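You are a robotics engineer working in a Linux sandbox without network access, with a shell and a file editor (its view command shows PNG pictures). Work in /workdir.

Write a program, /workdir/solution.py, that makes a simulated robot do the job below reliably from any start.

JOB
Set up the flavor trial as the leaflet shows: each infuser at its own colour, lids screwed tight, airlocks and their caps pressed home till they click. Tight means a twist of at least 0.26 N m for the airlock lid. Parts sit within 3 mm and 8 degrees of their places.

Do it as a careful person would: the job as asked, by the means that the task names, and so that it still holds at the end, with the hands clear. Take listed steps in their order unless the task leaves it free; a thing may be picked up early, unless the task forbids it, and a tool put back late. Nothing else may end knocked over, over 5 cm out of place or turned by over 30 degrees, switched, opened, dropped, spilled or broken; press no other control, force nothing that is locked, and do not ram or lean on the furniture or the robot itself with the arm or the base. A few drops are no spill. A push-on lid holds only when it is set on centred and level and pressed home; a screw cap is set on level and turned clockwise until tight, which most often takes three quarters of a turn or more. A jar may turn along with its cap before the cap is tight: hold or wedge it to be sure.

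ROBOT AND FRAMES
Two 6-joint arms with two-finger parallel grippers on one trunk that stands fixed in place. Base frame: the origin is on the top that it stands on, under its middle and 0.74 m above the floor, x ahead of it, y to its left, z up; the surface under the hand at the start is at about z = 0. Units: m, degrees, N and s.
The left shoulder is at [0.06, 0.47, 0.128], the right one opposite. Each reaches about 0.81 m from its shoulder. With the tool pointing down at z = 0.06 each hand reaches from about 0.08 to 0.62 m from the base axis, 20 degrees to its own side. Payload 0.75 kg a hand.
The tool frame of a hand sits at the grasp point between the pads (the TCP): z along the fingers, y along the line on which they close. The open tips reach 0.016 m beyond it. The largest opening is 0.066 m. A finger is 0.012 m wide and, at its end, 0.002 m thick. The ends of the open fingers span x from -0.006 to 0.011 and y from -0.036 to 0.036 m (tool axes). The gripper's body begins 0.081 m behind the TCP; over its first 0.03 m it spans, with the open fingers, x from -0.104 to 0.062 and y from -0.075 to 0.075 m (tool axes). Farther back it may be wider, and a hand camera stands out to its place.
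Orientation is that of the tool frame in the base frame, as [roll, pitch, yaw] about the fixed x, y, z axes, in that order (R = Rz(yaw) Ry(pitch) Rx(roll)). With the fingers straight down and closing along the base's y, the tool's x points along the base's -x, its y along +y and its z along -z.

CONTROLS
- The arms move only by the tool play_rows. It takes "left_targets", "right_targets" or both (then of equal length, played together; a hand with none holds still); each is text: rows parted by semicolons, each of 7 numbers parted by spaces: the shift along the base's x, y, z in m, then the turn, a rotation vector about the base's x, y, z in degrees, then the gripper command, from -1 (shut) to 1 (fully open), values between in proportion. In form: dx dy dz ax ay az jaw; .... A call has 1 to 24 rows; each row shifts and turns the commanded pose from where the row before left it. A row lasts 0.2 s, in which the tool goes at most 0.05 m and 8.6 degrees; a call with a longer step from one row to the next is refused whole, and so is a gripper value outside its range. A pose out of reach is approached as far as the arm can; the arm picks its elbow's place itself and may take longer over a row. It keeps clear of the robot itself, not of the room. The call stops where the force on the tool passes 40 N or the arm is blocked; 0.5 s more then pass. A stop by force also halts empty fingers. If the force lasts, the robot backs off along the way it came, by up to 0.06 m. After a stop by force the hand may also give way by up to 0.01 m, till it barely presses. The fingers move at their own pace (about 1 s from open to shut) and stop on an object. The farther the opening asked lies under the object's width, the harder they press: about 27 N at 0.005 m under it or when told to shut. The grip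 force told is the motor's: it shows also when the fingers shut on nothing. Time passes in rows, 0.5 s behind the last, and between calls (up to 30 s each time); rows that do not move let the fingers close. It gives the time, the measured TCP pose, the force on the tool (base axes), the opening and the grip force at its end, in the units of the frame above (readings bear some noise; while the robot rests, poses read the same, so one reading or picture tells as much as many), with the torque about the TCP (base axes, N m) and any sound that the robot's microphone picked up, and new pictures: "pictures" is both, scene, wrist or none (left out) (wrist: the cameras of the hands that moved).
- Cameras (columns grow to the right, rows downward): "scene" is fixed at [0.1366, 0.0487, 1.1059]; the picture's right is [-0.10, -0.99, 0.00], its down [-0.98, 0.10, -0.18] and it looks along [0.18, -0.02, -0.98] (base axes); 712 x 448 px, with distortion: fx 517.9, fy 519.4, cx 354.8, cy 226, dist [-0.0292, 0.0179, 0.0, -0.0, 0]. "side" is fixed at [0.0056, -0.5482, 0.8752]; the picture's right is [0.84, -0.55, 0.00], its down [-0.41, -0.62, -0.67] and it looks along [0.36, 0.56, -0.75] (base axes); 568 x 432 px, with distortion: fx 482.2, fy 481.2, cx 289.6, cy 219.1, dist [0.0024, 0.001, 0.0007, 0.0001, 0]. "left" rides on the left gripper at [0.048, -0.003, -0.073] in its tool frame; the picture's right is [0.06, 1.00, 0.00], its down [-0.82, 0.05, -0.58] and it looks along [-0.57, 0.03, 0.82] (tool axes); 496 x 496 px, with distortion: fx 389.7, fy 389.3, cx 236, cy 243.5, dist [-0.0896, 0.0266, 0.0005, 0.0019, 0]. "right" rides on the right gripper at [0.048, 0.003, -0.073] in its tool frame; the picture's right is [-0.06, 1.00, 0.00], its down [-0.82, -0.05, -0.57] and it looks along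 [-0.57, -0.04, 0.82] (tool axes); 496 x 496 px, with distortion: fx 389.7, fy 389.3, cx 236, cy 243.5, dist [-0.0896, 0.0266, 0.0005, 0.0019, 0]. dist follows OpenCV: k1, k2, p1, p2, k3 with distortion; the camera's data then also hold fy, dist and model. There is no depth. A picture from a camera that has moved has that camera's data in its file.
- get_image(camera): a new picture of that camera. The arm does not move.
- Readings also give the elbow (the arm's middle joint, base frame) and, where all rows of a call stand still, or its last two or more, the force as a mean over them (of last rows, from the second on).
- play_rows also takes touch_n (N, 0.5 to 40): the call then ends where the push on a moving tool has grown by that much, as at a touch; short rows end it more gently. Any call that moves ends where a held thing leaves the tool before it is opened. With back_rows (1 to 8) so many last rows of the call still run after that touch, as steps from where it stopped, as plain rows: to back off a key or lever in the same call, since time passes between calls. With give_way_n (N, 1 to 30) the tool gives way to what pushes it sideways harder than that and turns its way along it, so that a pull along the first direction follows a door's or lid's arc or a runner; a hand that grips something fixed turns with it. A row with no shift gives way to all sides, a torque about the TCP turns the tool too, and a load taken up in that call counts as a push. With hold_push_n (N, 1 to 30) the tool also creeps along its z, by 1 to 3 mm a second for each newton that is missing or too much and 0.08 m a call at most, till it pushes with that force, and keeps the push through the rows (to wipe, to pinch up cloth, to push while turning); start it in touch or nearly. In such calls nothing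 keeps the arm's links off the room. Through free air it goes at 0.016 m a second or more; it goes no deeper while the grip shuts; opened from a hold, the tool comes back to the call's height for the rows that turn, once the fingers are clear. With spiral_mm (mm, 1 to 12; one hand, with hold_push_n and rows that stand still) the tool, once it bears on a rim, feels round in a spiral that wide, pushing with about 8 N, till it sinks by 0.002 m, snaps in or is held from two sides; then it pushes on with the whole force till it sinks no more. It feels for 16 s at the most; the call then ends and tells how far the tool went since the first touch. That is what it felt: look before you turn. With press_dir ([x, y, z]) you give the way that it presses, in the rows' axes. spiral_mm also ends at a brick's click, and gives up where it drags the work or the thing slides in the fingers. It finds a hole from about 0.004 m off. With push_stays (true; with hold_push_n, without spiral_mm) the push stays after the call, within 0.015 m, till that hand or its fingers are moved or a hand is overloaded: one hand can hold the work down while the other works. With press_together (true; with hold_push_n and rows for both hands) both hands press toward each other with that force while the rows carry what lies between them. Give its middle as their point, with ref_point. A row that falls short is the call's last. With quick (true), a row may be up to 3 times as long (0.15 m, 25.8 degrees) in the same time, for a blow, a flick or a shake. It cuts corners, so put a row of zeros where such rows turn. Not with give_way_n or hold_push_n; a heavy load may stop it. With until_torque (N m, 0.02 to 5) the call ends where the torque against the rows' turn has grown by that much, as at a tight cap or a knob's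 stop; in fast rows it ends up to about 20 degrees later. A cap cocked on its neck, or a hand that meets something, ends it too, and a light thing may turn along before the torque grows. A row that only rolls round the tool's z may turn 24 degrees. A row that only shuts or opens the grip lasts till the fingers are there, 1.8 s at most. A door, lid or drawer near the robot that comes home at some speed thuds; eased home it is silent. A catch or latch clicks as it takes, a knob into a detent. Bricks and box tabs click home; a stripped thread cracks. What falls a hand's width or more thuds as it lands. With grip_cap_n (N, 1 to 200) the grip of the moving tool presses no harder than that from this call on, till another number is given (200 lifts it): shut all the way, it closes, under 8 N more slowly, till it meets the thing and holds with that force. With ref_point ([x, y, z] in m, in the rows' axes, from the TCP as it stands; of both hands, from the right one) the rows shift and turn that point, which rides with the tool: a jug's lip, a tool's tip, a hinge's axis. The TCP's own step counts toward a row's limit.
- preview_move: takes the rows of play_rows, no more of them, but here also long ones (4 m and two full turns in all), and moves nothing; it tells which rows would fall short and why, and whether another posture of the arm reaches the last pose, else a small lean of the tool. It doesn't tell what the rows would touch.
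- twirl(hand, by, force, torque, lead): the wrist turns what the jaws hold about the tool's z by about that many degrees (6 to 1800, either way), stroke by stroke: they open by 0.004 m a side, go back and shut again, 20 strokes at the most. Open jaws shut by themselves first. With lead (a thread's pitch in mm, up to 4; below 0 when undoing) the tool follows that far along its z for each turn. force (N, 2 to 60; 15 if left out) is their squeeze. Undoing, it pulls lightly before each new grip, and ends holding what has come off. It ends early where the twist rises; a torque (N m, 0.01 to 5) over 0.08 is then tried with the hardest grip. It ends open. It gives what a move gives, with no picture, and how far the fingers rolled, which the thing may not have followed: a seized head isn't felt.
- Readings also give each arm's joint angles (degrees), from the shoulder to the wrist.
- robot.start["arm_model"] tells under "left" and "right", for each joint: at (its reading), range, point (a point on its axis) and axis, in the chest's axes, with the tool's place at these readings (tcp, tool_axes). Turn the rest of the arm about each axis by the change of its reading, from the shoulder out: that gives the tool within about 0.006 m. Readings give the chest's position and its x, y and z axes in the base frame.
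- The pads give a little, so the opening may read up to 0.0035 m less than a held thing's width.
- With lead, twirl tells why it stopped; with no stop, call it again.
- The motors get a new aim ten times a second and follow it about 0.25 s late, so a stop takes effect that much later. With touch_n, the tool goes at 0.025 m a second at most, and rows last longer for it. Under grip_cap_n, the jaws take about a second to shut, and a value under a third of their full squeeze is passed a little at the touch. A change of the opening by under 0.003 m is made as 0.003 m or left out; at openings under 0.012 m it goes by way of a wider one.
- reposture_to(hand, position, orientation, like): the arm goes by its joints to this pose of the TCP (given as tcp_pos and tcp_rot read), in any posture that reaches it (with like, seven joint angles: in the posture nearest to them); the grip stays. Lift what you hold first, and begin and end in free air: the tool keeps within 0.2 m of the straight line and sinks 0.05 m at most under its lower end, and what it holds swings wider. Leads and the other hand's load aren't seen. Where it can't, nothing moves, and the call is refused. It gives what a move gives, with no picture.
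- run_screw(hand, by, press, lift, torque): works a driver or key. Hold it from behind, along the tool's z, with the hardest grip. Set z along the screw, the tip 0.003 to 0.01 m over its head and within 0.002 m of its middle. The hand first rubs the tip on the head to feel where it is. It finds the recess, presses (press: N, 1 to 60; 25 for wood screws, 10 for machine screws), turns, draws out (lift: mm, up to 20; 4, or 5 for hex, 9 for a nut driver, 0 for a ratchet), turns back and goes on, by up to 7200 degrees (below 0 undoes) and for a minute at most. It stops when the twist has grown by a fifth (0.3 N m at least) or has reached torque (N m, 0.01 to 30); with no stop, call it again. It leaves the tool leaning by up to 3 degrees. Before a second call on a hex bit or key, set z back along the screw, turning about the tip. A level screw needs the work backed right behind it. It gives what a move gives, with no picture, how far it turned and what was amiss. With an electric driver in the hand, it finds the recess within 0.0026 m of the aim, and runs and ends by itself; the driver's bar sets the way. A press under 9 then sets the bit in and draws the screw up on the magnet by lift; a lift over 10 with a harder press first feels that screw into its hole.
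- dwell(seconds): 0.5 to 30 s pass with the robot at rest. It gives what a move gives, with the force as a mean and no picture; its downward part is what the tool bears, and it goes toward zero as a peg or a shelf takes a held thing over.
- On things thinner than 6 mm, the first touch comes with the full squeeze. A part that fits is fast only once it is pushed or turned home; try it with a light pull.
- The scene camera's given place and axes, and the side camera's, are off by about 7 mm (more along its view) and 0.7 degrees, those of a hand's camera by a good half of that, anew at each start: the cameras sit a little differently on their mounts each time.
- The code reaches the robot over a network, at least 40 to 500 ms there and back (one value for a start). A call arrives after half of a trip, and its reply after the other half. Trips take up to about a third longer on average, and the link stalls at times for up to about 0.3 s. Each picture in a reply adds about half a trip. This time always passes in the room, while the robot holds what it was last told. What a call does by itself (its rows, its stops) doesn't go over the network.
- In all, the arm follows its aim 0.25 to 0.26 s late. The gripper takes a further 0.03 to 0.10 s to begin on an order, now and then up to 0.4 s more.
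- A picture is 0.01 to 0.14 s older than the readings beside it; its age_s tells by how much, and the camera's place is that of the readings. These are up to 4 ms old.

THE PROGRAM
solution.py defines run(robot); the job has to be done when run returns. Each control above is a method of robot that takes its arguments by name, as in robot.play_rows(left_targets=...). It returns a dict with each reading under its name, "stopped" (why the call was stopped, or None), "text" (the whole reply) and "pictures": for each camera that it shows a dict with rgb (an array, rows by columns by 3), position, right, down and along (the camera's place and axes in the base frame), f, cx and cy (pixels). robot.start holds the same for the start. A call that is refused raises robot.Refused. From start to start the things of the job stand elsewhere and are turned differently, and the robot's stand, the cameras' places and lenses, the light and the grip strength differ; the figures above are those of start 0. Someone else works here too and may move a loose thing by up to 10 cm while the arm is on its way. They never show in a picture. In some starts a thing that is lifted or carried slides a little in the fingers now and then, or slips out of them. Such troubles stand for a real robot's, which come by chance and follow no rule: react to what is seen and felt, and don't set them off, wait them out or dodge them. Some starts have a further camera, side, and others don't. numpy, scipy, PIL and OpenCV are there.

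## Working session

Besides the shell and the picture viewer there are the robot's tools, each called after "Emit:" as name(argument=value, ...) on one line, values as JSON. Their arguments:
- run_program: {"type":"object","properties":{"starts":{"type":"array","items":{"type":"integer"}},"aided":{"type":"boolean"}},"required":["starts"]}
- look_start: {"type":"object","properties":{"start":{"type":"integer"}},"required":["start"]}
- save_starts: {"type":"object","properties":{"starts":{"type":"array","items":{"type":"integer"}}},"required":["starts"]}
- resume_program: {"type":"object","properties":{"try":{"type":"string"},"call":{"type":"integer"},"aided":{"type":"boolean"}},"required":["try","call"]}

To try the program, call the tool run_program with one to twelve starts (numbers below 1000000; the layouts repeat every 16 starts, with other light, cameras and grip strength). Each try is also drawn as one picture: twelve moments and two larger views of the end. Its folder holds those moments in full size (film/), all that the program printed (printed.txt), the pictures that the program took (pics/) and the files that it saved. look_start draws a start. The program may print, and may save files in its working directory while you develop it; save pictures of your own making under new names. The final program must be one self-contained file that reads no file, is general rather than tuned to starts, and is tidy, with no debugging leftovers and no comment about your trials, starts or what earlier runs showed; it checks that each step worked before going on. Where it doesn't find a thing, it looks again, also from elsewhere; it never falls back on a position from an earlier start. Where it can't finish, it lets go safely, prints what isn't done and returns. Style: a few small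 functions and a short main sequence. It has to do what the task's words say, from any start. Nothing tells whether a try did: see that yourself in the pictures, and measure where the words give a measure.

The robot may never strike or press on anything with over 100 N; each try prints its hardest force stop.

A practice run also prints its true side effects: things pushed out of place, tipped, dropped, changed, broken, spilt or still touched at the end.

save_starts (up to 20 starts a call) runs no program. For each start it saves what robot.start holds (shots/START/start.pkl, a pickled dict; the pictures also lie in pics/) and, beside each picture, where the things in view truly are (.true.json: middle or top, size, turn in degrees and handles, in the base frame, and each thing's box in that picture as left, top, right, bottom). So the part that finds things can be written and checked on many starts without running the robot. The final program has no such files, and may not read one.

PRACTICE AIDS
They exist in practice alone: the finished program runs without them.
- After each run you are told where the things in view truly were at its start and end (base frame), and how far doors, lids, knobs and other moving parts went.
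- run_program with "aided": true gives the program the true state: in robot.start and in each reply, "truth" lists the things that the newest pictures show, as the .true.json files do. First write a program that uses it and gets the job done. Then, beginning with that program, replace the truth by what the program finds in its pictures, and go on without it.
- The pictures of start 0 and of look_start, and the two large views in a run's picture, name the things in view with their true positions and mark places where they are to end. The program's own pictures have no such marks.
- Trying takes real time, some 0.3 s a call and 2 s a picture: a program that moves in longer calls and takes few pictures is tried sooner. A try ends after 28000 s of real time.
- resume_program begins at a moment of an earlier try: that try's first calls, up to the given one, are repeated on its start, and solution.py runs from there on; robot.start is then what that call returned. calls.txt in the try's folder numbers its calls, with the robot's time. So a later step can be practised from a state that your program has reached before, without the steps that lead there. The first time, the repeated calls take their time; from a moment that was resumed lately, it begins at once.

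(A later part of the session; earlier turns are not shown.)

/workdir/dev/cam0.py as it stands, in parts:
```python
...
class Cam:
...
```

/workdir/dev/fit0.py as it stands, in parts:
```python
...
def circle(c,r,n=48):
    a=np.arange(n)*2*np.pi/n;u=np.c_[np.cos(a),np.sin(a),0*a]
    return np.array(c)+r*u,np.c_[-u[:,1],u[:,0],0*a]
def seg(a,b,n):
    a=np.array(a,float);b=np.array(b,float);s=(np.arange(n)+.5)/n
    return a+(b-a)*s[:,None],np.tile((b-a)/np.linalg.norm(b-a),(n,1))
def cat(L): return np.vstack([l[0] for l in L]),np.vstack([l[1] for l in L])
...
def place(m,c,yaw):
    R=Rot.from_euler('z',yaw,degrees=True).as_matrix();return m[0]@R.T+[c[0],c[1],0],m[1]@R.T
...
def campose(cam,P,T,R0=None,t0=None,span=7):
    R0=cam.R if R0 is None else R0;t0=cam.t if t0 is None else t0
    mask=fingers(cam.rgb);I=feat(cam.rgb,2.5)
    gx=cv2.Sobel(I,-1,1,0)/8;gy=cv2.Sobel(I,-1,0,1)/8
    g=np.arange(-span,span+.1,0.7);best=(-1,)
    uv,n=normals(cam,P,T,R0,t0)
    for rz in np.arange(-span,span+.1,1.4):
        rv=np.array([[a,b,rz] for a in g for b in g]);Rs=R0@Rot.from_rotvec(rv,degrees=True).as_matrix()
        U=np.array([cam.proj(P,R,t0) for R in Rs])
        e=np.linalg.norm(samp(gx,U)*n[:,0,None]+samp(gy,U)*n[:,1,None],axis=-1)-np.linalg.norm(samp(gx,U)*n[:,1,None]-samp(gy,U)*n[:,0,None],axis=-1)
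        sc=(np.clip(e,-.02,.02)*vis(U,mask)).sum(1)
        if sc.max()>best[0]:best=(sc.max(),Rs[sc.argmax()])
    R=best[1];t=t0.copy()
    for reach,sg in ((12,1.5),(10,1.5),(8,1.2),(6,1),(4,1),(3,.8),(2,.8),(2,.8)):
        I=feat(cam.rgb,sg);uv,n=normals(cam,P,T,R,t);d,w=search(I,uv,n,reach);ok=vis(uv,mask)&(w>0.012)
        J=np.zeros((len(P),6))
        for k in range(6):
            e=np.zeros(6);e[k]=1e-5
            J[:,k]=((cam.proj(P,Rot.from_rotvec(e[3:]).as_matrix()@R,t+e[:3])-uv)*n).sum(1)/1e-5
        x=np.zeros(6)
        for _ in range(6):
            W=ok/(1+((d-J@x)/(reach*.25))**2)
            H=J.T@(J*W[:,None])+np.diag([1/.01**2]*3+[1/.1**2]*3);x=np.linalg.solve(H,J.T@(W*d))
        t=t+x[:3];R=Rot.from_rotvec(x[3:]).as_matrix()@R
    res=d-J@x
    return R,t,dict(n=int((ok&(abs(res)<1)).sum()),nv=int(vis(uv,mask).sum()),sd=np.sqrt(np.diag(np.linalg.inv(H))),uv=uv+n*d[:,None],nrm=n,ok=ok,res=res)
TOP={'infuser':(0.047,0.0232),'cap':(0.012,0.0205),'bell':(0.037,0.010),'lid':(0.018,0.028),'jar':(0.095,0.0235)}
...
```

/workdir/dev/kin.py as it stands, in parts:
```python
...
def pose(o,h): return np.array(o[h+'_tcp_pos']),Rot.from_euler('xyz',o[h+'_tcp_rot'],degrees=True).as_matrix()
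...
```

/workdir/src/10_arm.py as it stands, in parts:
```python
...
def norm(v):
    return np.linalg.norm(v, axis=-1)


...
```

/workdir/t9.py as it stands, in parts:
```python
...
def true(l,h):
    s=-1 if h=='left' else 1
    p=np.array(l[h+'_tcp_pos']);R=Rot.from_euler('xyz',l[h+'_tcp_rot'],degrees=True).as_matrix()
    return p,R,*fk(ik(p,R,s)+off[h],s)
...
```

```bash
cd /workdir
cat > dev/logs.py <<'E'
import pickle
def load(run):
    L=pickle.load(open(run+'/log.pkl','rb'))
    for a,b in zip(L,L[1:]):
        b.update({k:v for k,v in a.items() if k not in b and k not in('pictures','truth')})
        b.setdefault('pictures',{})
    return L
E
cat > t10.py <<'E'
import sys,glob;sys.path.insert(0,'dev')
from fit0 import *;from kin import *;from logs import load
import pickle
def model(truth):
    z=0.034;M=[]
    for k in range(3):
        u=-0.1184+k*0.0953;M.append(circle([u,0.0042,0.0324],0.027,72))
        a,b,t0,t1=u-.0301,u+.0301,-.0416,-.0278
        M+=[seg([a,t0,z],[b,t0,z],12),seg([a,t1,z],[b,t1,z],12),seg([a,t0,z],[a,t1,z],5),seg([b,t0,z],[b,t1,z],5)]
    M.append(circle([0.1393,0.0042,0.0324],0.0073,24))
    l,w=0.165,0.0416
    M+=[seg([-l,w,z],[l,w,z],30),seg([-l,-w,z],[-l,w,z],10),seg([l,-w,z],[l,w,z],10)]
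    A=[place(cat(M),truth[0]['centre'],truth[0]['yaw'])]
    for t in truth:
        k=t['name'].split()[-1];c=t['centre'][:2]
        if k=='infuser':A+=[circle([*c,0.047],0.0239,24),circle([*c,0.047],0.0172,24)]
    return cat(A)
for run in sorted(glob.glob('runs/009*')):
    L=load(run);P,T=model(L[0]['truth']);out=[]
    for i,l in enumerate(L[1:],1):
        for h in ('left','right'):
            if h not in l['pictures']:continue
            c=Cam(l['pictures'][h]);fr=(((P-c.t)@c.R)[:,2]>0.05)&(np.linalg.norm(P-c.t,axis=1)<0.5)
            if fr.sum()<100:continue
            R,t,inf=campose(c,P[fr],T[fr],span=6)
            out.append((i,h,R,t,inf))
    print(run,[(o[4]['n'],o[4]['nv']) for o in out])
    pickle.dump((out),open(run+'/poses.pkl','wb'))
E
sed -i 's/sd=np.sqrt(np.diag(np.linalg.inv(H))),/sd=np.sqrt(np.diag(np.linalg.inv(H))),A=np.linalg.inv(H),/' dev/fit0.py
time python3 t10.py
cat > t11.py <<'E'
import sys,glob;sys.path.insert(0,'dev')
from fit0 import *;from kin import *;from logs import load
import pickle
from scipy.optimize import least_squares
np.set_printoptions(suppress=True,precision=2,linewidth=200)
for run in sorted(glob.glob('runs/009*')):
  L=load(run);res=pickle.load(open(run+'/poses.pkl','rb'))
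  for h in ('left','right'):
    k=Kin(L[0]['arm_model'][h],np.array([0,0,0.128]));Dt=[]
    for i,hh,R,t,inf in res:
        l=L[i]
        if hh!=h or inf['n']<90 or inf['n']<0.6*inf['nv']:continue
        c=Cam(l['pictures'][h]);p,Rt=pose(l,h);q=k.ik(p,Rt,qof(l,h))
        _,_,J,Pj=k.fk(q,True)
        pts=[(2,(Pj[1]+Pj[2])/2,0.8),(3,(Pj[2]+Pj[4])/2,0.7),(6,(Pj[4]+p)/2,0.9)]
        tau=np.array([sum(np.cross(x-Pj[j],[0,0,-9.81*m])@J[3:,j] for n,x,m in pts if j<n) for j in range(6)])-[0,5,3.6,0,0,0]
        Dt.append((i,q,Rt.T@(c.t-p),Rt.T@c.R,R,t,np.linalg.cholesky(np.linalg.inv(inf['A']*0.3+np.diag([.0004**2]*3+[.001**2]*3))).T,tau))
    def f(x):
        o=[]
        for i,q,ct,cR,R,t,W,tau in Dt:
            p,Rt=k.fk(q+x[:6]+x[12:18]*tau)
            tt=p+Rt@(ct+x[6:9]);RR=Rt@Rot.from_rotvec(x[9:12]).as_matrix()@cR
            o.append(W@np.r_[t-tt,Rot.from_matrix(R@RR.T).as_rotvec()])
        return np.r_[np.concatenate(o),x[:6]/0.05,x[6:9]/0.004,x[9:12]/0.007,x[12:18]/0.003]
    r=least_squares(f,np.zeros(18),loss='soft_l1',f_scale=2,x_scale=0.001)
    print(run[-2:],h[0],len(Dt),round(r.cost/len(Dt),1),'off',np.degrees(r.x[:6]),'cam',(r.x[6:9]*1000).round(1),np.degrees(r.x[9:12]).round(1),'flex',np.degrees(r.x[13:17]))
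E
python3 t11.py
```

```text
runs/009_start16 [(357, 359), (376, 392), (226, 233), (341, 355), (280, 291), (260, 272), (30, 63), (228, 234), (254, 262), (390, 392), (189, 205), (408, 439), (270, 281), (236, 268), (24, 67), (179, 200)]
runs/009_start17 [(243, 243), (356, 392), (183, 187), (296, 311), (336, 350), (259, 286), (50, 50), (256, 261), (223, 227), (387, 392), (159, 163), (327, 350), (320, 345), (222, 235), (40, 72), (233, 238)]
runs/009_start18 [(331, 338), (359, 392), (207, 209), (287, 310), (294, 319), (266, 301), (52, 52), (214, 247), (247, 249), (387, 392), (174, 178), (360, 392), (279, 296), (227, 244), (16, 16), (228, 234)]
runs/009_start19 [(330, 340), (383, 392), (196, 198), (325, 348), (281, 313), (245, 263), (28, 29), (202, 231), (297, 298), (371, 392), (225, 228), (326, 353), (283, 307), (231, 249), (32, 69), (225, 252)]
runs/009_start20 [(359, 390), (378, 400), (271, 274), (281, 303), (249, 272), (295, 303), (82, 83), (265, 283), (257, 259), (393, 404), (171, 186), (381, 422), (296, 358), (269, 276), (51, 97), (197, 209)]
runs/009_start21 [(291, 316), (353, 392), (210, 229), (298, 323), (325, 358), (207, 213), (90, 90), (269, 339), (264, 267), (386, 392), (172, 179), (367, 382), (261, 285), (272, 305), (19, 37), (222, 229)]
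runs/009_start23 [(336, 344), (354, 392), (229, 230), (289, 309), (278, 297), (270, 273), (45, 49), (232, 252), (237, 238), (382, 392), (148, 155), (340, 356), (305, 323), (208, 211), (23, 45), (236, 246)]
runs/009_start24 [(330, 331), (374, 392), (229, 247), (286, 303), (319, 327), (274, 278), (70, 70), (289, 298), (241, 241), (384, 394), (147, 156), (363, 384), (366, 379), (223, 229), (27, 56), (245, 251)]
16 l 7 6.2 off [-1.04 -0.07  0.06  1.13  0.91  0.29] cam [ 3.7  5.2 -4.9] [-0.1  0.3 -0.1] flex [-0.03 -0.01  0.1  -0.07]
16 r 7 3.6 off [ 1.08 -0.52  0.1  -2.34 -1.33 -1.72] cam [ 1.3 -2.7  0.8] [-0.   0.8 -0. ] flex [0.03 0.04 0.02 0.04]
17 l 7 4.1 off [ 1.49  1.04 -0.39 -4.86  0.07 -0.55] cam [ 3.2 -1.4 -6.2] [-0.1  0.2  0. ] flex [-0.07  0.05 -0.05 -0.04]
17 r 7 3.6 off [ 0.96  0.28  0.73 -4.03 -0.89  0.49] cam [-2.6 -1.2 -6.3] [0.2 0.3 0. ] flex [-0.02  0.06 -0.01  0.  ]
18 l 7 7.4 off [ 1.83  0.64  0.06 -4.44 -0.91 -1.04] cam [ 3.9 -2.2 -8.2] [-0.3 -0.4  0. ] flex [ 0.01  0.08 -0.14 -0.02]
18 r 7 1.3 off [ 0.55 -0.3   0.26 -1.41 -0.34 -0.22] cam [-1.7 -0.6 -4.8] [-0.2  0.1 -0. ] flex [ 0.03  0.04  0.   -0.01]
19 l 7 4.2 off [ 0.04 -0.08  0.09  0.38 -0.1   0.85] cam [-4.9 -0.   9.3] [-0.2 -0.1 -0. ] flex [ 0.02 -0.   -0.04 -0.01]
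19 r 7 6.6 off [ 0.13 -0.08  0.21 -1.36  0.35 -3.  ] cam [-7.  -0.3  4.5] [ 0.1  0.  -0.1] flex [-0.03 -0.07  0.24 -0.09]
20 l 7 5.9 off [-0.7   0.08  0.5   0.32  0.18 -4.37] cam [-1.9  2.6 -1.7] [-0.2  0.2  0.1] flex [-0.03  0.01  0.03 -0.1 ]
20 r 7 7.5 off [ 1.01 -0.36  0.09 -1.4  -1.37 -0.79] cam [-0.5 -0.5  2.6] [-0.2 -0.5 -0. ] flex [ 0.02 -0.01 -0.    0.07]
21 l 8 14.0 off [-0.59  0.43  0.04 -1.71  1.63  1.35] cam [-7.1  2.3 -0.9] [ 0.2  0.4 -0. ] flex [-0.11 -0.03  0.07 -0.14]
21 r 7 6.3 off [ 0.23  0.75 -0.5  -2.75  1.69 -2.92] cam [-0.9 -5.8 -0.6] [-0.2  0.3 -0. ] flex [-0.05 -0.    0.06 -0.07]
23 l 7 5.1 off [-0.18 -0.23  0.06  0.77 -0.39 -2.35] cam [-0.7 -1.1 -0.6] [-0.1  0.4  0. ] flex [-0.01 -0.05  0.07 -0.09]
23 r 7 4.1 off [-0.04  0.87 -0.26 -2.44  1.58  2.01] cam [-2.4 -4.3 -9.7] [-0.3  0.2  0.1] flex [-0.06  0.05 -0.   -0.03]
24 l 7 6.6 off [ 1.54  0.04  0.41 -3.37 -1.77  1.79] cam [-2.7  1.1 -1.2] [ 0.3  0.2 -0. ] flex [ 0.02  0.06 -0.11  0.01]
24 r 7 4.6 off [ 0.21  0.63  0.31 -2.22  0.03 -1.3 ] cam [-5.2  2.5 -8.2] [ 0.1 -0.1 -0.1] flex [ 0.01  0.1  -0.09 -0.01]
real	0m45.029s
user	0m43.843s
sys	0m4.347s
```

```bash
cd /workdir && ls -la . src dev && cat src/10_arm.py
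```

```text
.:
total 96
drwxr-xr-x  9 agent agent 4096 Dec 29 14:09 .
drwxr-xr-x 22 root  root  4096 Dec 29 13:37 ..
drwxr-xr-x  2 agent agent 4096 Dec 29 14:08 dev
-rw-r--r--  1 agent agent  635 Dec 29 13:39 mont.py
drwxr-xr-x  2 agent agent 4096 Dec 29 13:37 pics
drwxr-xr-x 17 agent agent 4096 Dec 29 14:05 runs
drwxr-xr-x 18 agent agent 4096 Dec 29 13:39 shots
-rw-r--r--  1 agent agent 6187 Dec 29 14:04 solution.py
drwxr-xr-x  2 agent agent 4096 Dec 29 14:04 src
drwxr-xr-x  3 agent agent 4096 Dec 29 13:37 start0
-rw-r--r--  1 agent agent  983 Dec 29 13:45 t1.py
-rw-r--r--  1 agent agent 1338 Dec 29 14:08 t10.py
-rw-r--r--  1 agent agent 1568 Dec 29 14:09 t11.py
-rw-r--r--  1 agent agent  458 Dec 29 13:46 t2.py
-rw-r--r--  1 agent agent 1058 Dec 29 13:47 t3.py
-rw-r--r--  1 agent agent  496 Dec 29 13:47 t4.py
-rw-r--r--  1 agent agent 3291 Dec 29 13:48 t5.py
-rw-r--r--  1 agent agent 1753 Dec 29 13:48 t6.py
-rw-r--r--  1 agent agent 1011 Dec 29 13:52 t7.py
-rw-r--r--  1 agent agent  650 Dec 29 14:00 t8.py
-rw-r--r--  1 agent agent 1342 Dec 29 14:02 t9.py
drwxr-xr-x  2 agent agent 4096 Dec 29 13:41 v

dev:
total 64
drwxr-xr-x 2 agent agent 4096 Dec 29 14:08 .
drwxr-xr-x 9 agent agent 4096 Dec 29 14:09 ..
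-rw-r--r-- 1 agent agent 1798 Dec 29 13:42 base0.py
-rw-r--r-- 1 agent agent 1242 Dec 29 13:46 cam0.py
-rw-r--r-- 1 agent agent  724 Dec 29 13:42 e1.py
-rw-r--r-- 1 agent agent  958 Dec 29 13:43 e2.py
-rw-r--r-- 1 agent agent 1940 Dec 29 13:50 e3.py
-rw-r--r-- 1 agent agent 1521 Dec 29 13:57 e4.py
-rw-r--r-- 1 agent agent  532 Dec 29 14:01 e5.py
-rw-r--r-- 1 agent agent 1749 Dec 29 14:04 e6.py
-rw-r--r-- 1 agent agent 4525 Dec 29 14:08 fit0.py
-rw-r--r-- 1 agent agent 1284 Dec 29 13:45 kin.py
-rw-r--r-- 1 agent agent  244 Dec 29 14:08 logs.py
-rw-r--r-- 1 agent agent  731 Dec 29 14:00 plot.py
-rw-r--r-- 1 agent agent  477 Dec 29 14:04 rec.py

src:
total 12
drwxr-xr-x 2 agent agent 4096 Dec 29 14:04 .
drwxr-xr-x 9 agent agent 4096 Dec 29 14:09 ..
-rw-r--r-- 1 agent agent 3961 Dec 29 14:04 10_arm.py
import cv2
import numpy as np
from scipy.spatial.transform import Rotation

UP = np.array([0.0, 0.0, 1.0])
DOWN = np.diag([-1.0, 1.0, -1.0])


def rot_y(a):
    c, s = np.cos(a), np.sin(a)
    return np.array([[c, 0, s], [0, 1, 0], [-s, 0, c]])


def rot_z(a):
    c, s = np.cos(a), np.sin(a)
    return np.array([[c, -s, 0], [s, c, 0], [0, 0, 1]])


def turn(vector):
    return cv2.Rodrigues(np.asarray(vector, float))[0]


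def turn_of(matrix):
    return Rotation.from_matrix(matrix).as_rotvec()


def norm(v):
    return np.linalg.norm(v, axis=-1)


def unit(v):
    return v / np.maximum(norm(v), 1e-12)[..., None]


def leaning(heading, tilt=0.0):
    return rot_z(heading) @ rot_y(-tilt) @ DOWN


ELBOW, FOREARM, HAND = np.array([0.0595, 0.0, 0.3]), 0.3, 0.2
BAND = np.radians([0.22, 0.5, 0.42, 0.12, 0.02, 0.2])


class Arm:
    def __init__(self, robot, name):
        self.robot, self.name = robot, name
        self.sign = -1 if name == "left" else 1
        self.shoulder = np.add(robot.start["arm_model"][name]["point"][1], robot.start["chest position"])
        self.slack = np.zeros(6)
        self.jaw = 1.0
        self.read(robot.start)

    def forward(self, q):
        s = self.sign
        base = rot_z(s * q[0])
        fore = base @ rot_y(q[1] + q[2])
        tool = fore @ rot_z(s * q[3]) @ rot_y(q[4]) @ rot_z(s * q[5])
        return self.shoulder + base @ rot_y(q[1]) @ ELBOW + FOREARM * fore[:, 2] + HAND * tool[:, 2], tool

    def inverse(self, pos, tool):
        s, upper = self.sign, norm(ELBOW)
        wrist = pos - HAND * tool[:, 2] - self.shoulder
        heading, span, kink = np.arctan2(wrist[1], wrist[0]), min(norm(wrist), 0.6057), np.arctan2(ELBOW[0], ELBOW[2])
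        lift = np.arctan2(norm(wrist[:2]), wrist[2]) - kink - np.arccos((upper**2 + span**2 - FOREARM**2) / (2 * upper * span))
        bend = np.pi + kink - np.arccos((upper**2 + FOREARM**2 - span**2) / (2 * upper * FOREARM))
        m = (rot_z(heading) @ rot_y(lift + bend)).T @ tool
        return np.array([s * heading, lift, bend, s * np.arctan2(m[1, 2], m[0, 2]), np.arccos(np.clip(m[2, 2], -1, 1)),
                         s * np.arctan2(m[2, 1], -m[2, 0])])

    def read(self, reply):
        self.reply = reply
        self.pos = np.array(reply[self.name + "_tcp_pos"])
        self.tool = Rotation.from_euler("xyz", reply[self.name + "_tcp_rot"], degrees=True).as_matrix()
        self.q = self.inverse(self.pos, self.tool)
        self.force = np.array(reply[self.name + "_ft_force"])
        self.width = reply[self.name + "_grip_width"]

    def play(self, path, band=BAND, **options):
        q, slack, rows = self.q, self.slack, []
        pos, tool = self.forward(q + slack)
        for goal in path:
            slack = slack + (np.sign(goal - q) * band - slack) * np.minimum(abs(goal - q) / np.radians(0.12), 1)
            q = goal
            new_pos, new_tool = self.forward(q + slack)
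            step = np.r_[new_pos - pos, np.degrees(turn_of(new_tool @ tool.T))]
            n = int(max(norm(step[:3]) / 0.049, norm(step[3:]) / 8.5)) + 1
            rows += [" ".join(f"{v:.5f}" for v in [*step / n, self.jaw])] * n
            pos, tool = new_pos, new_tool
        for k in range(0, len(rows), 24):
            self.read(self.robot.play_rows(**{self.name + "_targets": ";".join(rows[k:k + 24])}, **options))
            if self.reply["stopped"]:
                break
        self.slack = np.clip(slack + q - self.q, -BAND, BAND)
        return self.reply

    def line(self, pos, tool, step=0.04):
        spin = turn_of(tool @ self.tool.T)
        n = int(max(norm(pos - self.pos) / step, norm(spin) / 0.13)) + 1
        return [self.inverse(self.pos + (pos - self.pos) * k / n, turn(spin * k / n) @ self.tool) for k in range(1, n + 1)]

    def swing(self, q):
        n = int(max(abs(q - self.q)[:3].max() / 0.07, abs(q - self.q)[3:].max() / 0.12)) + 1
        return [self.q + (q - self.q) * k / n for k in range(1, n + 1)]
```

```bash
cd /workdir && cat dev/rec.py dev/logs.py dev/cam0.py dev/fit0.py dev/e6.py mont.py
```

```text
import pickle as _pk
class Recorder:
    """dev only: keeps every reply"""
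    def __init__(s, robot):
        s._r = robot; s.start = robot.start; s.Refused = robot.Refused; s.log = [dict(robot.start, call='start')]; s.n = 0
    def __getattr__(s, name):
        f = getattr(s._r, name)
        def g(**kw):
            o = f(**kw); s.n += 1; s.log.append(dict(o, call=name, kw=kw)); return o
        return g
    def save(s):
        _pk.dump(s.log, open('log.pkl', 'wb'))
import pickle
def load(run):
    L=pickle.load(open(run+'/log.pkl','rb'))
    for a,b in zip(L,L[1:]):
        b.update({k:v for k,v in a.items() if k not in b and k not in('pictures','truth')})
        b.setdefault('pictures',{})
    return L
import numpy as np,cv2
from scipy.spatial.transform import Rotation as Rot
class Cam:
    def __init__(s,d):
        s.rgb=d.get('rgb');s.t=np.array(d['position'],float)
        s.R=Rot.from_matrix(np.array([d['right'],d['down'],d['along']]).T).as_matrix()
        s.K=np.array([[d['f'],0,d['cx']],[0,d.get('fy',d['f']),d['cy']],[0,0,1]]);s.dist=np.array(d['dist'],float)
    def proj(s,P,R=None,t=None):
        R=s.R if R is None else R;t=s.t if t is None else t
        c=(np.asarray(P)-t)@R
        z=np.maximum(c[...,2],1e-3);x=c[...,0]/z;y=c[...,1]/z
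        r=np.minimum(x*x+y*y,1.5);k1,k2,p1,p2,k3=s.dist;g=1+r*(k1+r*(k2+r*k3))
        return np.stack([s.K[0,0]*(x*g+2*p1*x*y+p2*(r+2*x*x))+s.K[0,2],s.K[1,1]*(y*g+2*p2*x*y+p1*(r+2*y*y))+s.K[1,2]],-1)
    def ray(s,uv):
        n=cv2.undistortPoints(np.array(uv,float).reshape(-1,1,2),s.K,s.dist).reshape(-1,2)
        return np.c_[n,np.ones(len(n))]@s.R.T
    def onz(s,uv,z):
        r=s.ray(uv);return s.t+r*((z-s.t[2])/r[:,2])[:,None]
    def rect(s,x0,x1,y0,y1,z,res):
        X,Y=np.meshgrid(np.arange(x1,x0,-res),np.arange(y1,y0,-res),indexing='ij')
        m=s.proj(np.stack([X,Y,X*0+z],-1)).astype(np.float32)
        return cv2.remap(s.rgb,m[...,0],m[...,1],cv2.INTER_CUBIC)
import numpy as np,cv2
from scipy.spatial.transform import Rotation as Rot
from cam0 import Cam
def circle(c,r,n=48):
    a=np.arange(n)*2*np.pi/n;u=np.c_[np.cos(a),np.sin(a),0*a]
    return np.array(c)+r*u,np.c_[-u[:,1],u[:,0],0*a]
def seg(a,b,n):
    a=np.array(a,float);b=np.array(b,float);s=(np.arange(n)+.5)/n
    return a+(b-a)*s[:,None],np.tile((b-a)/np.linalg.norm(b-a),(n,1))
def cat(L): return np.vstack([l[0] for l in L]),np.vstack([l[1] for l in L])
D=dict(u0=-0.1175,du=0.095,v=0.003,r=0.0292,ut=0.140,rt=0.009,t0=-0.0395,t1=-0.0285,tw=0.030,L=0.165,W=0.042)
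def holder(d=D):
    z=0.034;L=[]
    for k in range(3):
        u=d['u0']+k*d['du'];L.append(circle([u,d['v'],z],d['r']))
        a,b,t0,t1=u-d['tw'],u+d['tw'],d['t0'],d['t1']
        L+=[seg([a,t0,z],[b,t0,z],8),seg([a,t1,z],[b,t1,z],8),seg([a,t0,z],[a,t1,z],4),seg([b,t0,z],[b,t1,z],4)]
    L.append(circle([d['ut'],d['v'],z],d['rt'],16))
    l,w=d['L'],d['W']
    L+=[seg([-l,w,z],[l,w,z],30),seg([-l,-w,z],[-l,w,z],10),seg([l,-w,z],[l,w,z],10)]
    return cat(L)
def place(m,c,yaw):
    R=Rot.from_euler('z',yaw,degrees=True).as_matrix();return m[0]@R.T+[c[0],c[1],0],m[1]@R.T
def feat(rgb,s):
    return cv2.GaussianBlur(np.log(rgb.astype(np.float32)+12),(0,0),s)
def fingers(rgb):
    m=(cv2.GaussianBlur(rgb,(0,0),1).max(2)<62).astype(np.uint8);m[:120]=0
    m=cv2.morphologyEx(m,cv2.MORPH_OPEN,np.ones((9,9),np.uint8))
    n,lab=cv2.connectedComponents(m);out=np.isin(lab,[v for v in (lab[300,5],lab[300,490],lab[450,5],lab[450,490]) if v])
    return cv2.dilate(out.astype(np.uint8),np.ones((15,15),np.uint8))>0
def samp(I,uv): return cv2.remap(I,uv[...,0].astype(np.float32),uv[...,1].astype(np.float32),cv2.INTER_LINEAR,borderMode=cv2.BORDER_REPLICATE)
def vis(uv,mask):
    h,w=mask.shape;ok=(uv[...,0]>4)&(uv[...,0]<w-5)&(uv[...,1]>4)&(uv[...,1]<h-5)
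    return ok&~mask[np.clip(uv[...,1],0,h-1).astype(int),np.clip(uv[...,0],0,w-1).astype(int)]
def normals(cam,P,T,R,t):
    uv=cam.proj(P,R,t);d=cam.proj(P+T*1e-4,R,t)-uv;d/=np.linalg.norm(d,axis=-1,keepdims=True)+1e-12
    return uv,np.stack([d[...,1],-d[...,0]],-1)
def search(I,uv,n,reach):
    s=np.arange(-reach-1,reach+1.01,0.5);pr=samp(I,uv[:,None]+n[:,None]*s[None,:,None])
    g=np.linalg.norm(pr[:,2:]-pr[:,:-2],axis=-1);s=s[1:-1]
    pk=(g[:,1:-1]>=g[:,2:])&(g[:,1:-1]>=g[:,:-2])
    sc=np.minimum(g[:,1:-1],0.06)*pk*np.exp(-0.5*(s[1:-1]/(reach*.7))**2);k=sc.argmax(1)+1;i=np.arange(len(k))
    a,b,c=g[i,k-1],g[i,k],g[i,k+1]
    return s[k]+0.5*np.clip(0.5*(a-c)/np.minimum(a-2*b+c,-1e-9),-1,1),b*(sc.max(1)>0)
def campose(cam,P,T,R0=None,t0=None,span=7):
    R0=cam.R if R0 is None else R0;t0=cam.t if t0 is None else t0
    mask=fingers(cam.rgb);I=feat(cam.rgb,2.5)
    gx=cv2.Sobel(I,-1,1,0)/8;gy=cv2.Sobel(I,-1,0,1)/8
    g=np.arange(-span,span+.1,0.7);best=(-1,)
    uv,n=normals(cam,P,T,R0,t0)
    for rz in np.arange(-span,span+.1,1.4):
        rv=np.array([[a,b,rz] for a in g for b in g]);Rs=R0@Rot.from_rotvec(rv,degrees=True).as_matrix()
        U=np.array([cam.proj(P,R,t0) for R in Rs])
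        e=np.linalg.norm(samp(gx,U)*n[:,0,None]+samp(gy,U)*n[:,1,None],axis=-1)-np.linalg.norm(samp(gx,U)*n[:,1,None]-samp(gy,U)*n[:,0,None],axis=-1)
        sc=(np.clip(e,-.02,.02)*vis(U,mask)).sum(1)
        if sc.max()>best[0]:best=(sc.max(),Rs[sc.argmax()])
    R=best[1];t=t0.copy()
    for reach,sg in ((12,1.5),(10,1.5),(8,1.2),(6,1),(4,1),(3,.8),(2,.8),(2,.8)):
        I=feat(cam.rgb,sg);uv,n=normals(cam,P,T,R,t);d,w=search(I,uv,n,reach);ok=vis(uv,mask)&(w>0.012)
        J=np.zeros((len(P),6))
        for k in range(6):
            e=np.zeros(6);e[k]=1e-5
            J[:,k]=((cam.proj(P,Rot.from_rotvec(e[3:]).as_matrix()@R,t+e[:3])-uv)*n).sum(1)/1e-5
        x=np.zeros(6)
        for _ in range(6):
            W=ok/(1+((d-J@x)/(reach*.25))**2)
            H=J.T@(J*W[:,None])+np.diag([1/.01**2]*3+[1/.1**2]*3);x=np.linalg.solve(H,J.T@(W*d))
        t=t+x[:3];R=Rot.from_rotvec(x[3:]).as_matrix()@R
    res=d-J@x
    return R,t,dict(n=int((ok&(abs(res)<1)).sum()),nv=int(vis(uv,mask).sum()),sd=np.sqrt(np.diag(np.linalg.inv(H))),A=np.linalg.inv(H),uv=uv+n*d[:,None],nrm=n,ok=ok,res=res)
TOP={'infuser':(0.047,0.0232),'cap':(0.012,0.0205),'bell':(0.037,0.010),'lid':(0.018,0.028),'jar':(0.095,0.0235)}
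def world(truth,d=D,top=TOP):
    L=[]
    for t in truth:
        k=t['name'].split()[-1]
        if k=='holder':L.append(place(holder(d),t['centre'],t['yaw']))
        elif k in top:L.append(circle([*t['centre'][:2],top[k][0]],top[k][1]))
    return cat(L)


def run(robot):
    import os
    np.set_printoptions(suppress=True, precision=1, linewidth=200)
    robot = Recorder(robot); r = np.radians
    arms = [Arm(robot, 'left'), Arm(robot, 'right')]
    def park(a):
        h = -a.sign * r(45)
        a.play(a.swing(a.inverse(np.r_[a.shoulder[:2] + 0.26 * np.array([np.cos(h), np.sin(h)]), 0.33], leaning(h))))
    for a in arms:
        a.play(a.line(np.r_[a.pos[:2] * 0.7 + a.shoulder[:2] * 0.3, 0.3], a.tool)); park(a)
    robot.get_image(camera='scene')
    if 'side' in robot.start['pictures']: robot.get_image(camera='side')
    c = np.array(robot.start['truth'][0]['centre'])
    for a in arms:
        s = a.sign
        for d, z, hd, tilt in (((-.08, .30), .22, 50, 0), ((-.03, .17), .20, 85, 0), ((-.12, .10), .20, 0, 0), ((-.08, .05), .16, 50, 15), ((-.02, .08), .2, 120, -5), ((-.13, .0), .17, 10, 10), ((.1, .25), .2, 30, 0), ((-.2, .25), .2, 70, 0)):
            pos = np.array([c[0] + d[0], c[1] - s * d[1], z]); tool = leaning(s * r(hd), r(tilt))
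            a.play(a.swing(a.inverse(pos, tool))); a.play([a.inverse(pos, tool)])
            robot.get_image(camera=a.name)
        for pos in (c + [0, -s * 0.07, 0.15], c + [-0.05, -s * 0.2, 0.15]):
            tool = leaning(s * r(50), r(10)); a.play(a.swing(a.inverse(pos, tool))); E = []
            for k in range(7):
                E.append(a.pos - pos); a.play([a.inverse(pos, tool)])
            for k in range(6):
                pos = pos - UP * 0.002; a.play([a.inverse(pos, tool)]); E.append(a.pos - pos)
            E = np.array(E) * 1000; print('lat', norm(E[:, :2]), 'z', E[:, 2])
        a.play(a.line(np.r_[a.pos[:2], 0.3], a.tool)); park(a)
    print(os.getcwd(), os.path.exists('/workdir/NOTES.md'))
    robot.save()
import cv2,numpy as np,sys
def mont(files,out,cols=2,scale=1.0,labels=None):
    ims=[cv2.imread(f) if isinstance(f,str) else f for f in files]
    ims=[cv2.resize(i,None,fx=scale,fy=scale,interpolation=cv2.INTER_CUBIC if scale>1 else cv2.INTER_AREA) for i in ims]
    h=max(i.shape[0] for i in ims);w=max(i.shape[1] for i in ims)
    rows=(len(ims)+cols-1)//cols
    M=np.zeros((rows*h,cols*w,3),np.uint8)
    for k,i in enumerate(ims):
        r,c=divmod(k,cols)
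        i=i.copy()
        if labels: cv2.putText(i,str(labels[k]),(4,14),0,0.45,(0,255,255),1)
        M[r*h:r*h+i.shape[0],c*w:c*w+i.shape[1]]=i
    cv2.imwrite(out,M)
```

View /workdir/start0/pics/000_scene.png

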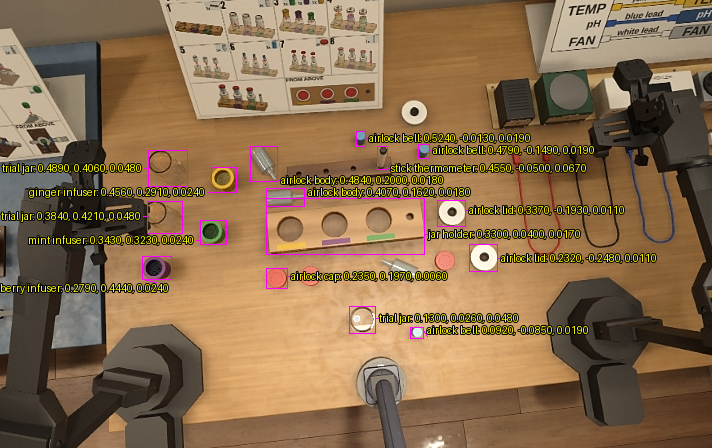

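```bash
cd /workdir && ls v runs runs/009_start16 runs/005_start12 | head -120; cat t10.py t11.py; python3 -c "
import json
t=json.load(open('shots/0/pics/000_scene.true.json')) if __import__('os').path.exists('shots/0/pics/000_scene.true.json') else None
print(t)
"; ls -R shots/0
```

```text
runs:
002_start1
003_start0
004_start0
005_start12
006_start14
007_start14
008_start12
009_start16
009_start17
009_start18
009_start19
009_start20
009_start21
009_start23
009_start24

runs/005_start12:
calls.txt
film
film.png
log.pkl
pics
poses.pkl
poses2.pkl
printed.txt
solution.py

runs/009_start16:
calls.txt
film
film.png
log.pkl
pics
poses.pkl
printed.txt
solution.py

v:
a.png
sc0.png
sc1.png
side.png
import sys,glob;sys.path.insert(0,'dev')
from fit0 import *;from kin import *;from logs import load
import pickle
def model(truth):
    z=0.034;M=[]
    for k in range(3):
        u=-0.1184+k*0.0953;M.append(circle([u,0.0042,0.0324],0.027,72))
        a,b,t0,t1=u-.0301,u+.0301,-.0416,-.0278
        M+=[seg([a,t0,z],[b,t0,z],12),seg([a,t1,z],[b,t1,z],12),seg([a,t0,z],[a,t1,z],5),seg([b,t0,z],[b,t1,z],5)]
    M.append(circle([0.1393,0.0042,0.0324],0.0073,24))
    l,w=0.165,0.0416
    M+=[seg([-l,w,z],[l,w,z],30),seg([-l,-w,z],[-l,w,z],10),seg([l,-w,z],[l,w,z],10)]
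    A=[place(cat(M),truth[0]['centre'],truth[0]['yaw'])]
    for t in truth:
        k=t['name'].split()[-1];c=t['centre'][:2]
        if k=='infuser':A+=[circle([*c,0.047],0.0239,24),circle([*c,0.047],0.0172,24)]
    return cat(A)
for run in sorted(glob.glob('runs/009*')):
    L=load(run);P,T=model(L[0]['truth']);out=[]
    for i,l in enumerate(L[1:],1):
        for h in ('left','right'):
            if h not in l['pictures']:continue
            c=Cam(l['pictures'][h]);fr=(((P-c.t)@c.R)[:,2]>0.05)&(np.linalg.norm(P-c.t,axis=1)<0.5)
            if fr.sum()<100:continue
            R,t,inf=campose(c,P[fr],T[fr],span=6)
            out.append((i,h,R,t,inf))
    print(run,[(o[4]['n'],o[4]['nv']) for o in out])
    pickle.dump((out),open(run+'/poses.pkl','wb'))
import sys,glob;sys.path.insert(0,'dev')
from fit0 import *;from kin import *;from logs import load
import pickle
from scipy.optimize import least_squares
np.set_printoptions(suppress=True,precision=2,linewidth=200)
for run in sorted(glob.glob('runs/009*')):
  L=load(run);res=pickle.load(open(run+'/poses.pkl','rb'))
  for h in ('left','right'):
    k=Kin(L[0]['arm_model'][h],np.array([0,0,0.128]));Dt=[]
    for i,hh,R,t,inf in res:
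        l=L[i]
        if hh!=h or inf['n']<90 or inf['n']<0.6*inf['nv']:continue
        c=Cam(l['pictures'][h]);p,Rt=pose(l,h);q=k.ik(p,Rt,qof(l,h))
        _,_,J,Pj=k.fk(q,True)
        pts=[(2,(Pj[1]+Pj[2])/2,0.8),(3,(Pj[2]+Pj[4])/2,0.7),(6,(Pj[4]+p)/2,0.9)]
        tau=np.array([sum(np.cross(x-Pj[j],[0,0,-9.81*m])@J[3:,j] for n,x,m in pts if j<n) for j in range(6)])-[0,5,3.6,0,0,0]
        Dt.append((i,q,Rt.T@(c.t-p),Rt.T@c.R,R,t,np.linalg.cholesky(np.linalg.inv(inf['A']*0.3+np.diag([.0004**2]*3+[.001**2]*3))).T,tau))
    def f(x):
        o=[]
        for i,q,ct,cR,R,t,W,tau in Dt:
            p,Rt=k.fk(q+x[:6]+x[12:18]*tau)
            tt=p+Rt@(ct+x[6:9]);RR=Rt@Rot.from_rotvec(x[9:12]).as_matrix()@cR
            o.append(W@np.r_[t-tt,Rot.from_matrix(R@RR.T).as_rotvec()])
        return np.r_[np.concatenate(o),x[:6]/0.05,x[6:9]/0.004,x[9:12]/0.007,x[12:18]/0.003]
    r=least_squares(f,np.zeros(18),loss='soft_l1',f_scale=2,x_scale=0.001)
    print(run[-2:],h[0],len(Dt),round(r.cost/len(Dt),1),'off',np.degrees(r.x[:6]),'cam',(r.x[6:9]*1000).round(1),np.degrees(r.x[9:12]).round(1),'flex',np.degrees(r.x[13:17]))
{'time_s': 0.0, 'things': [{'name': 'jar holder', 'centre': [0.33, 0.04, 0.017], 'size': [0.33, 0.084, 0.034], 'yaw': -90.0, 'tilt': 0, 'foot_top_z': [0.0, 0.034], 'box': [266, 198, 424, 254]}, {'name': 'trial jar', 'centre': [0.13, 0.026, 0.048], 'size': [0.053, 0.053, 0.095], 'yaw': -160.0, 'tilt': 0, 'foot_top_z': [0.0, 0.095], 'box': [349, 306, 375, 333]}, {'name': 'ginger infuser', 'centre': [0.456, 0.291, 0.024], 'size': [0.048, 0.046, 0.047], 'yaw': 6.0, 'tilt': 0, 'foot_top_z': [0.0, 0.047], 'box': [211, 167, 236, 192]}, {'name': 'airlock bell', 'centre': [0.479, -0.149, 0.019], 'size': [0.021, 0.021, 0.037], 'yaw': 88.0, 'tilt': 0, 'foot_top_z': [0.0,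 0.037], 'box': [418, 144, 429, 158]}, {'name': 'trial jar', 'centre': [0.384, 0.421, 0.048], 'size': [0.053, 0.053, 0.095], 'yaw': -169.0, 'tilt': 0, 'foot_top_z': [0.0, 0.095], 'box': [147, 201, 182, 233]}, {'name': 'berry infuser', 'centre': [0.279, 0.444, 0.024], 'size': [0.048, 0.046, 0.047], 'yaw': 23.0, 'tilt': 0, 'foot_top_z': [0.0, 0.047], 'box': [142, 256, 171, 279]}, {'name': 'airlock bell', 'centre': [0.524, -0.013, 0.019], 'size': [0.021, 0.021, 0.037], 'yaw': 76.0, 'tilt': 0, 'foot_top_z': [0.0, 0.037], 'box': [356, 131, 365, 146]}, {'name': 'trial jar', 'centre': [0.489, 0.406, 0.048], 'size': [0.053, 0.053, 0.095], 'yaw': -41.0, 'tilt': 0, 'foot_top_z': [0.0, 0.095], 'box': [148, 150, 187, 186]}, {'name': 'mint infuser', 'centre': [0.343, 0.323, 0.024], 'size': [0.048, 0.046, 0.047], 'yaw': -74.0, 'tilt': 0, 'foot_top_z': [0.0, 0.047], 'box': [200, 220, 226, 244]}, {'name': 'airlock bell', 'centre': [0.092, -0.085, 0.019], 'size': [0.021, 0.021, 0.037], 'yaw': 157.0, 'tilt': 0, 'foot_top_z': [0.0, 0.037], 'box': [410, 327, 423, 338]}, {'name': 'stick thermometer', 'centre': [0.455, -0.05, 0.067], 'size': [0.014, 0.014, 0.128], 'yaw': -90.0, 'tilt': 0, 'foot_top_z': [0.003, 0.131], 'box': [377, 146, 387, 169]}, {'name': 'airlock lid', 'centre': [0.232, -0.248, 0.011], 'size': [0.057, 0.057, 0.022], 'yaw': 132.0, 'tilt': 0, 'foot_top_z': [0.0, 0.022], 'box': [469, 244, 497, 271]}, {'name': 'airlock body', 'centre': [0.407, 0.162, 0.018], 'size': [0.036, 0.036, 0.078], 'yaw': -157.0, 'tilt': 90, 'foot_top_z': [0.0, 0.036], 'box': [266, 188, 304, 206]}, {'name': 'airlock cap', 'centre': [0.235, 0.197, 0.006], 'size': [0.042, 0.042, 0.012], 'yaw': 169.0, 'tilt': 0, 'foot_top_z': [0.0, 0.012], 'box': [266, 268, 287, 288]}, {'name': 'airlock lid', 'centre': [0.337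, -0.193, 0.011], 'size': [0.057, 0.057, 0.022], 'yaw': -29.0, 'tilt': 0, 'foot_top_z': [0.0, 0.022], 'box': [437, 200, 465, 226]}, {'name': 'airlock body', 'centre': [0.484, 0.2, 0.018], 'size': [0.036, 0.036, 0.078], 'yaw': 142.0, 'tilt': 90, 'foot_top_z': [0.0, 0.036], 'box': [250, 146, 277, 181]}]}
shots/0:
pics
start.pkl

shots/0/pics:
000_left.json
000_left.png
000_left.true.json
000_right.json
000_right.png
000_right.true.json
000_scene.json
000_scene.png
000_scene.true.json
000_side.json
000_side.png
000_side.true.json
```

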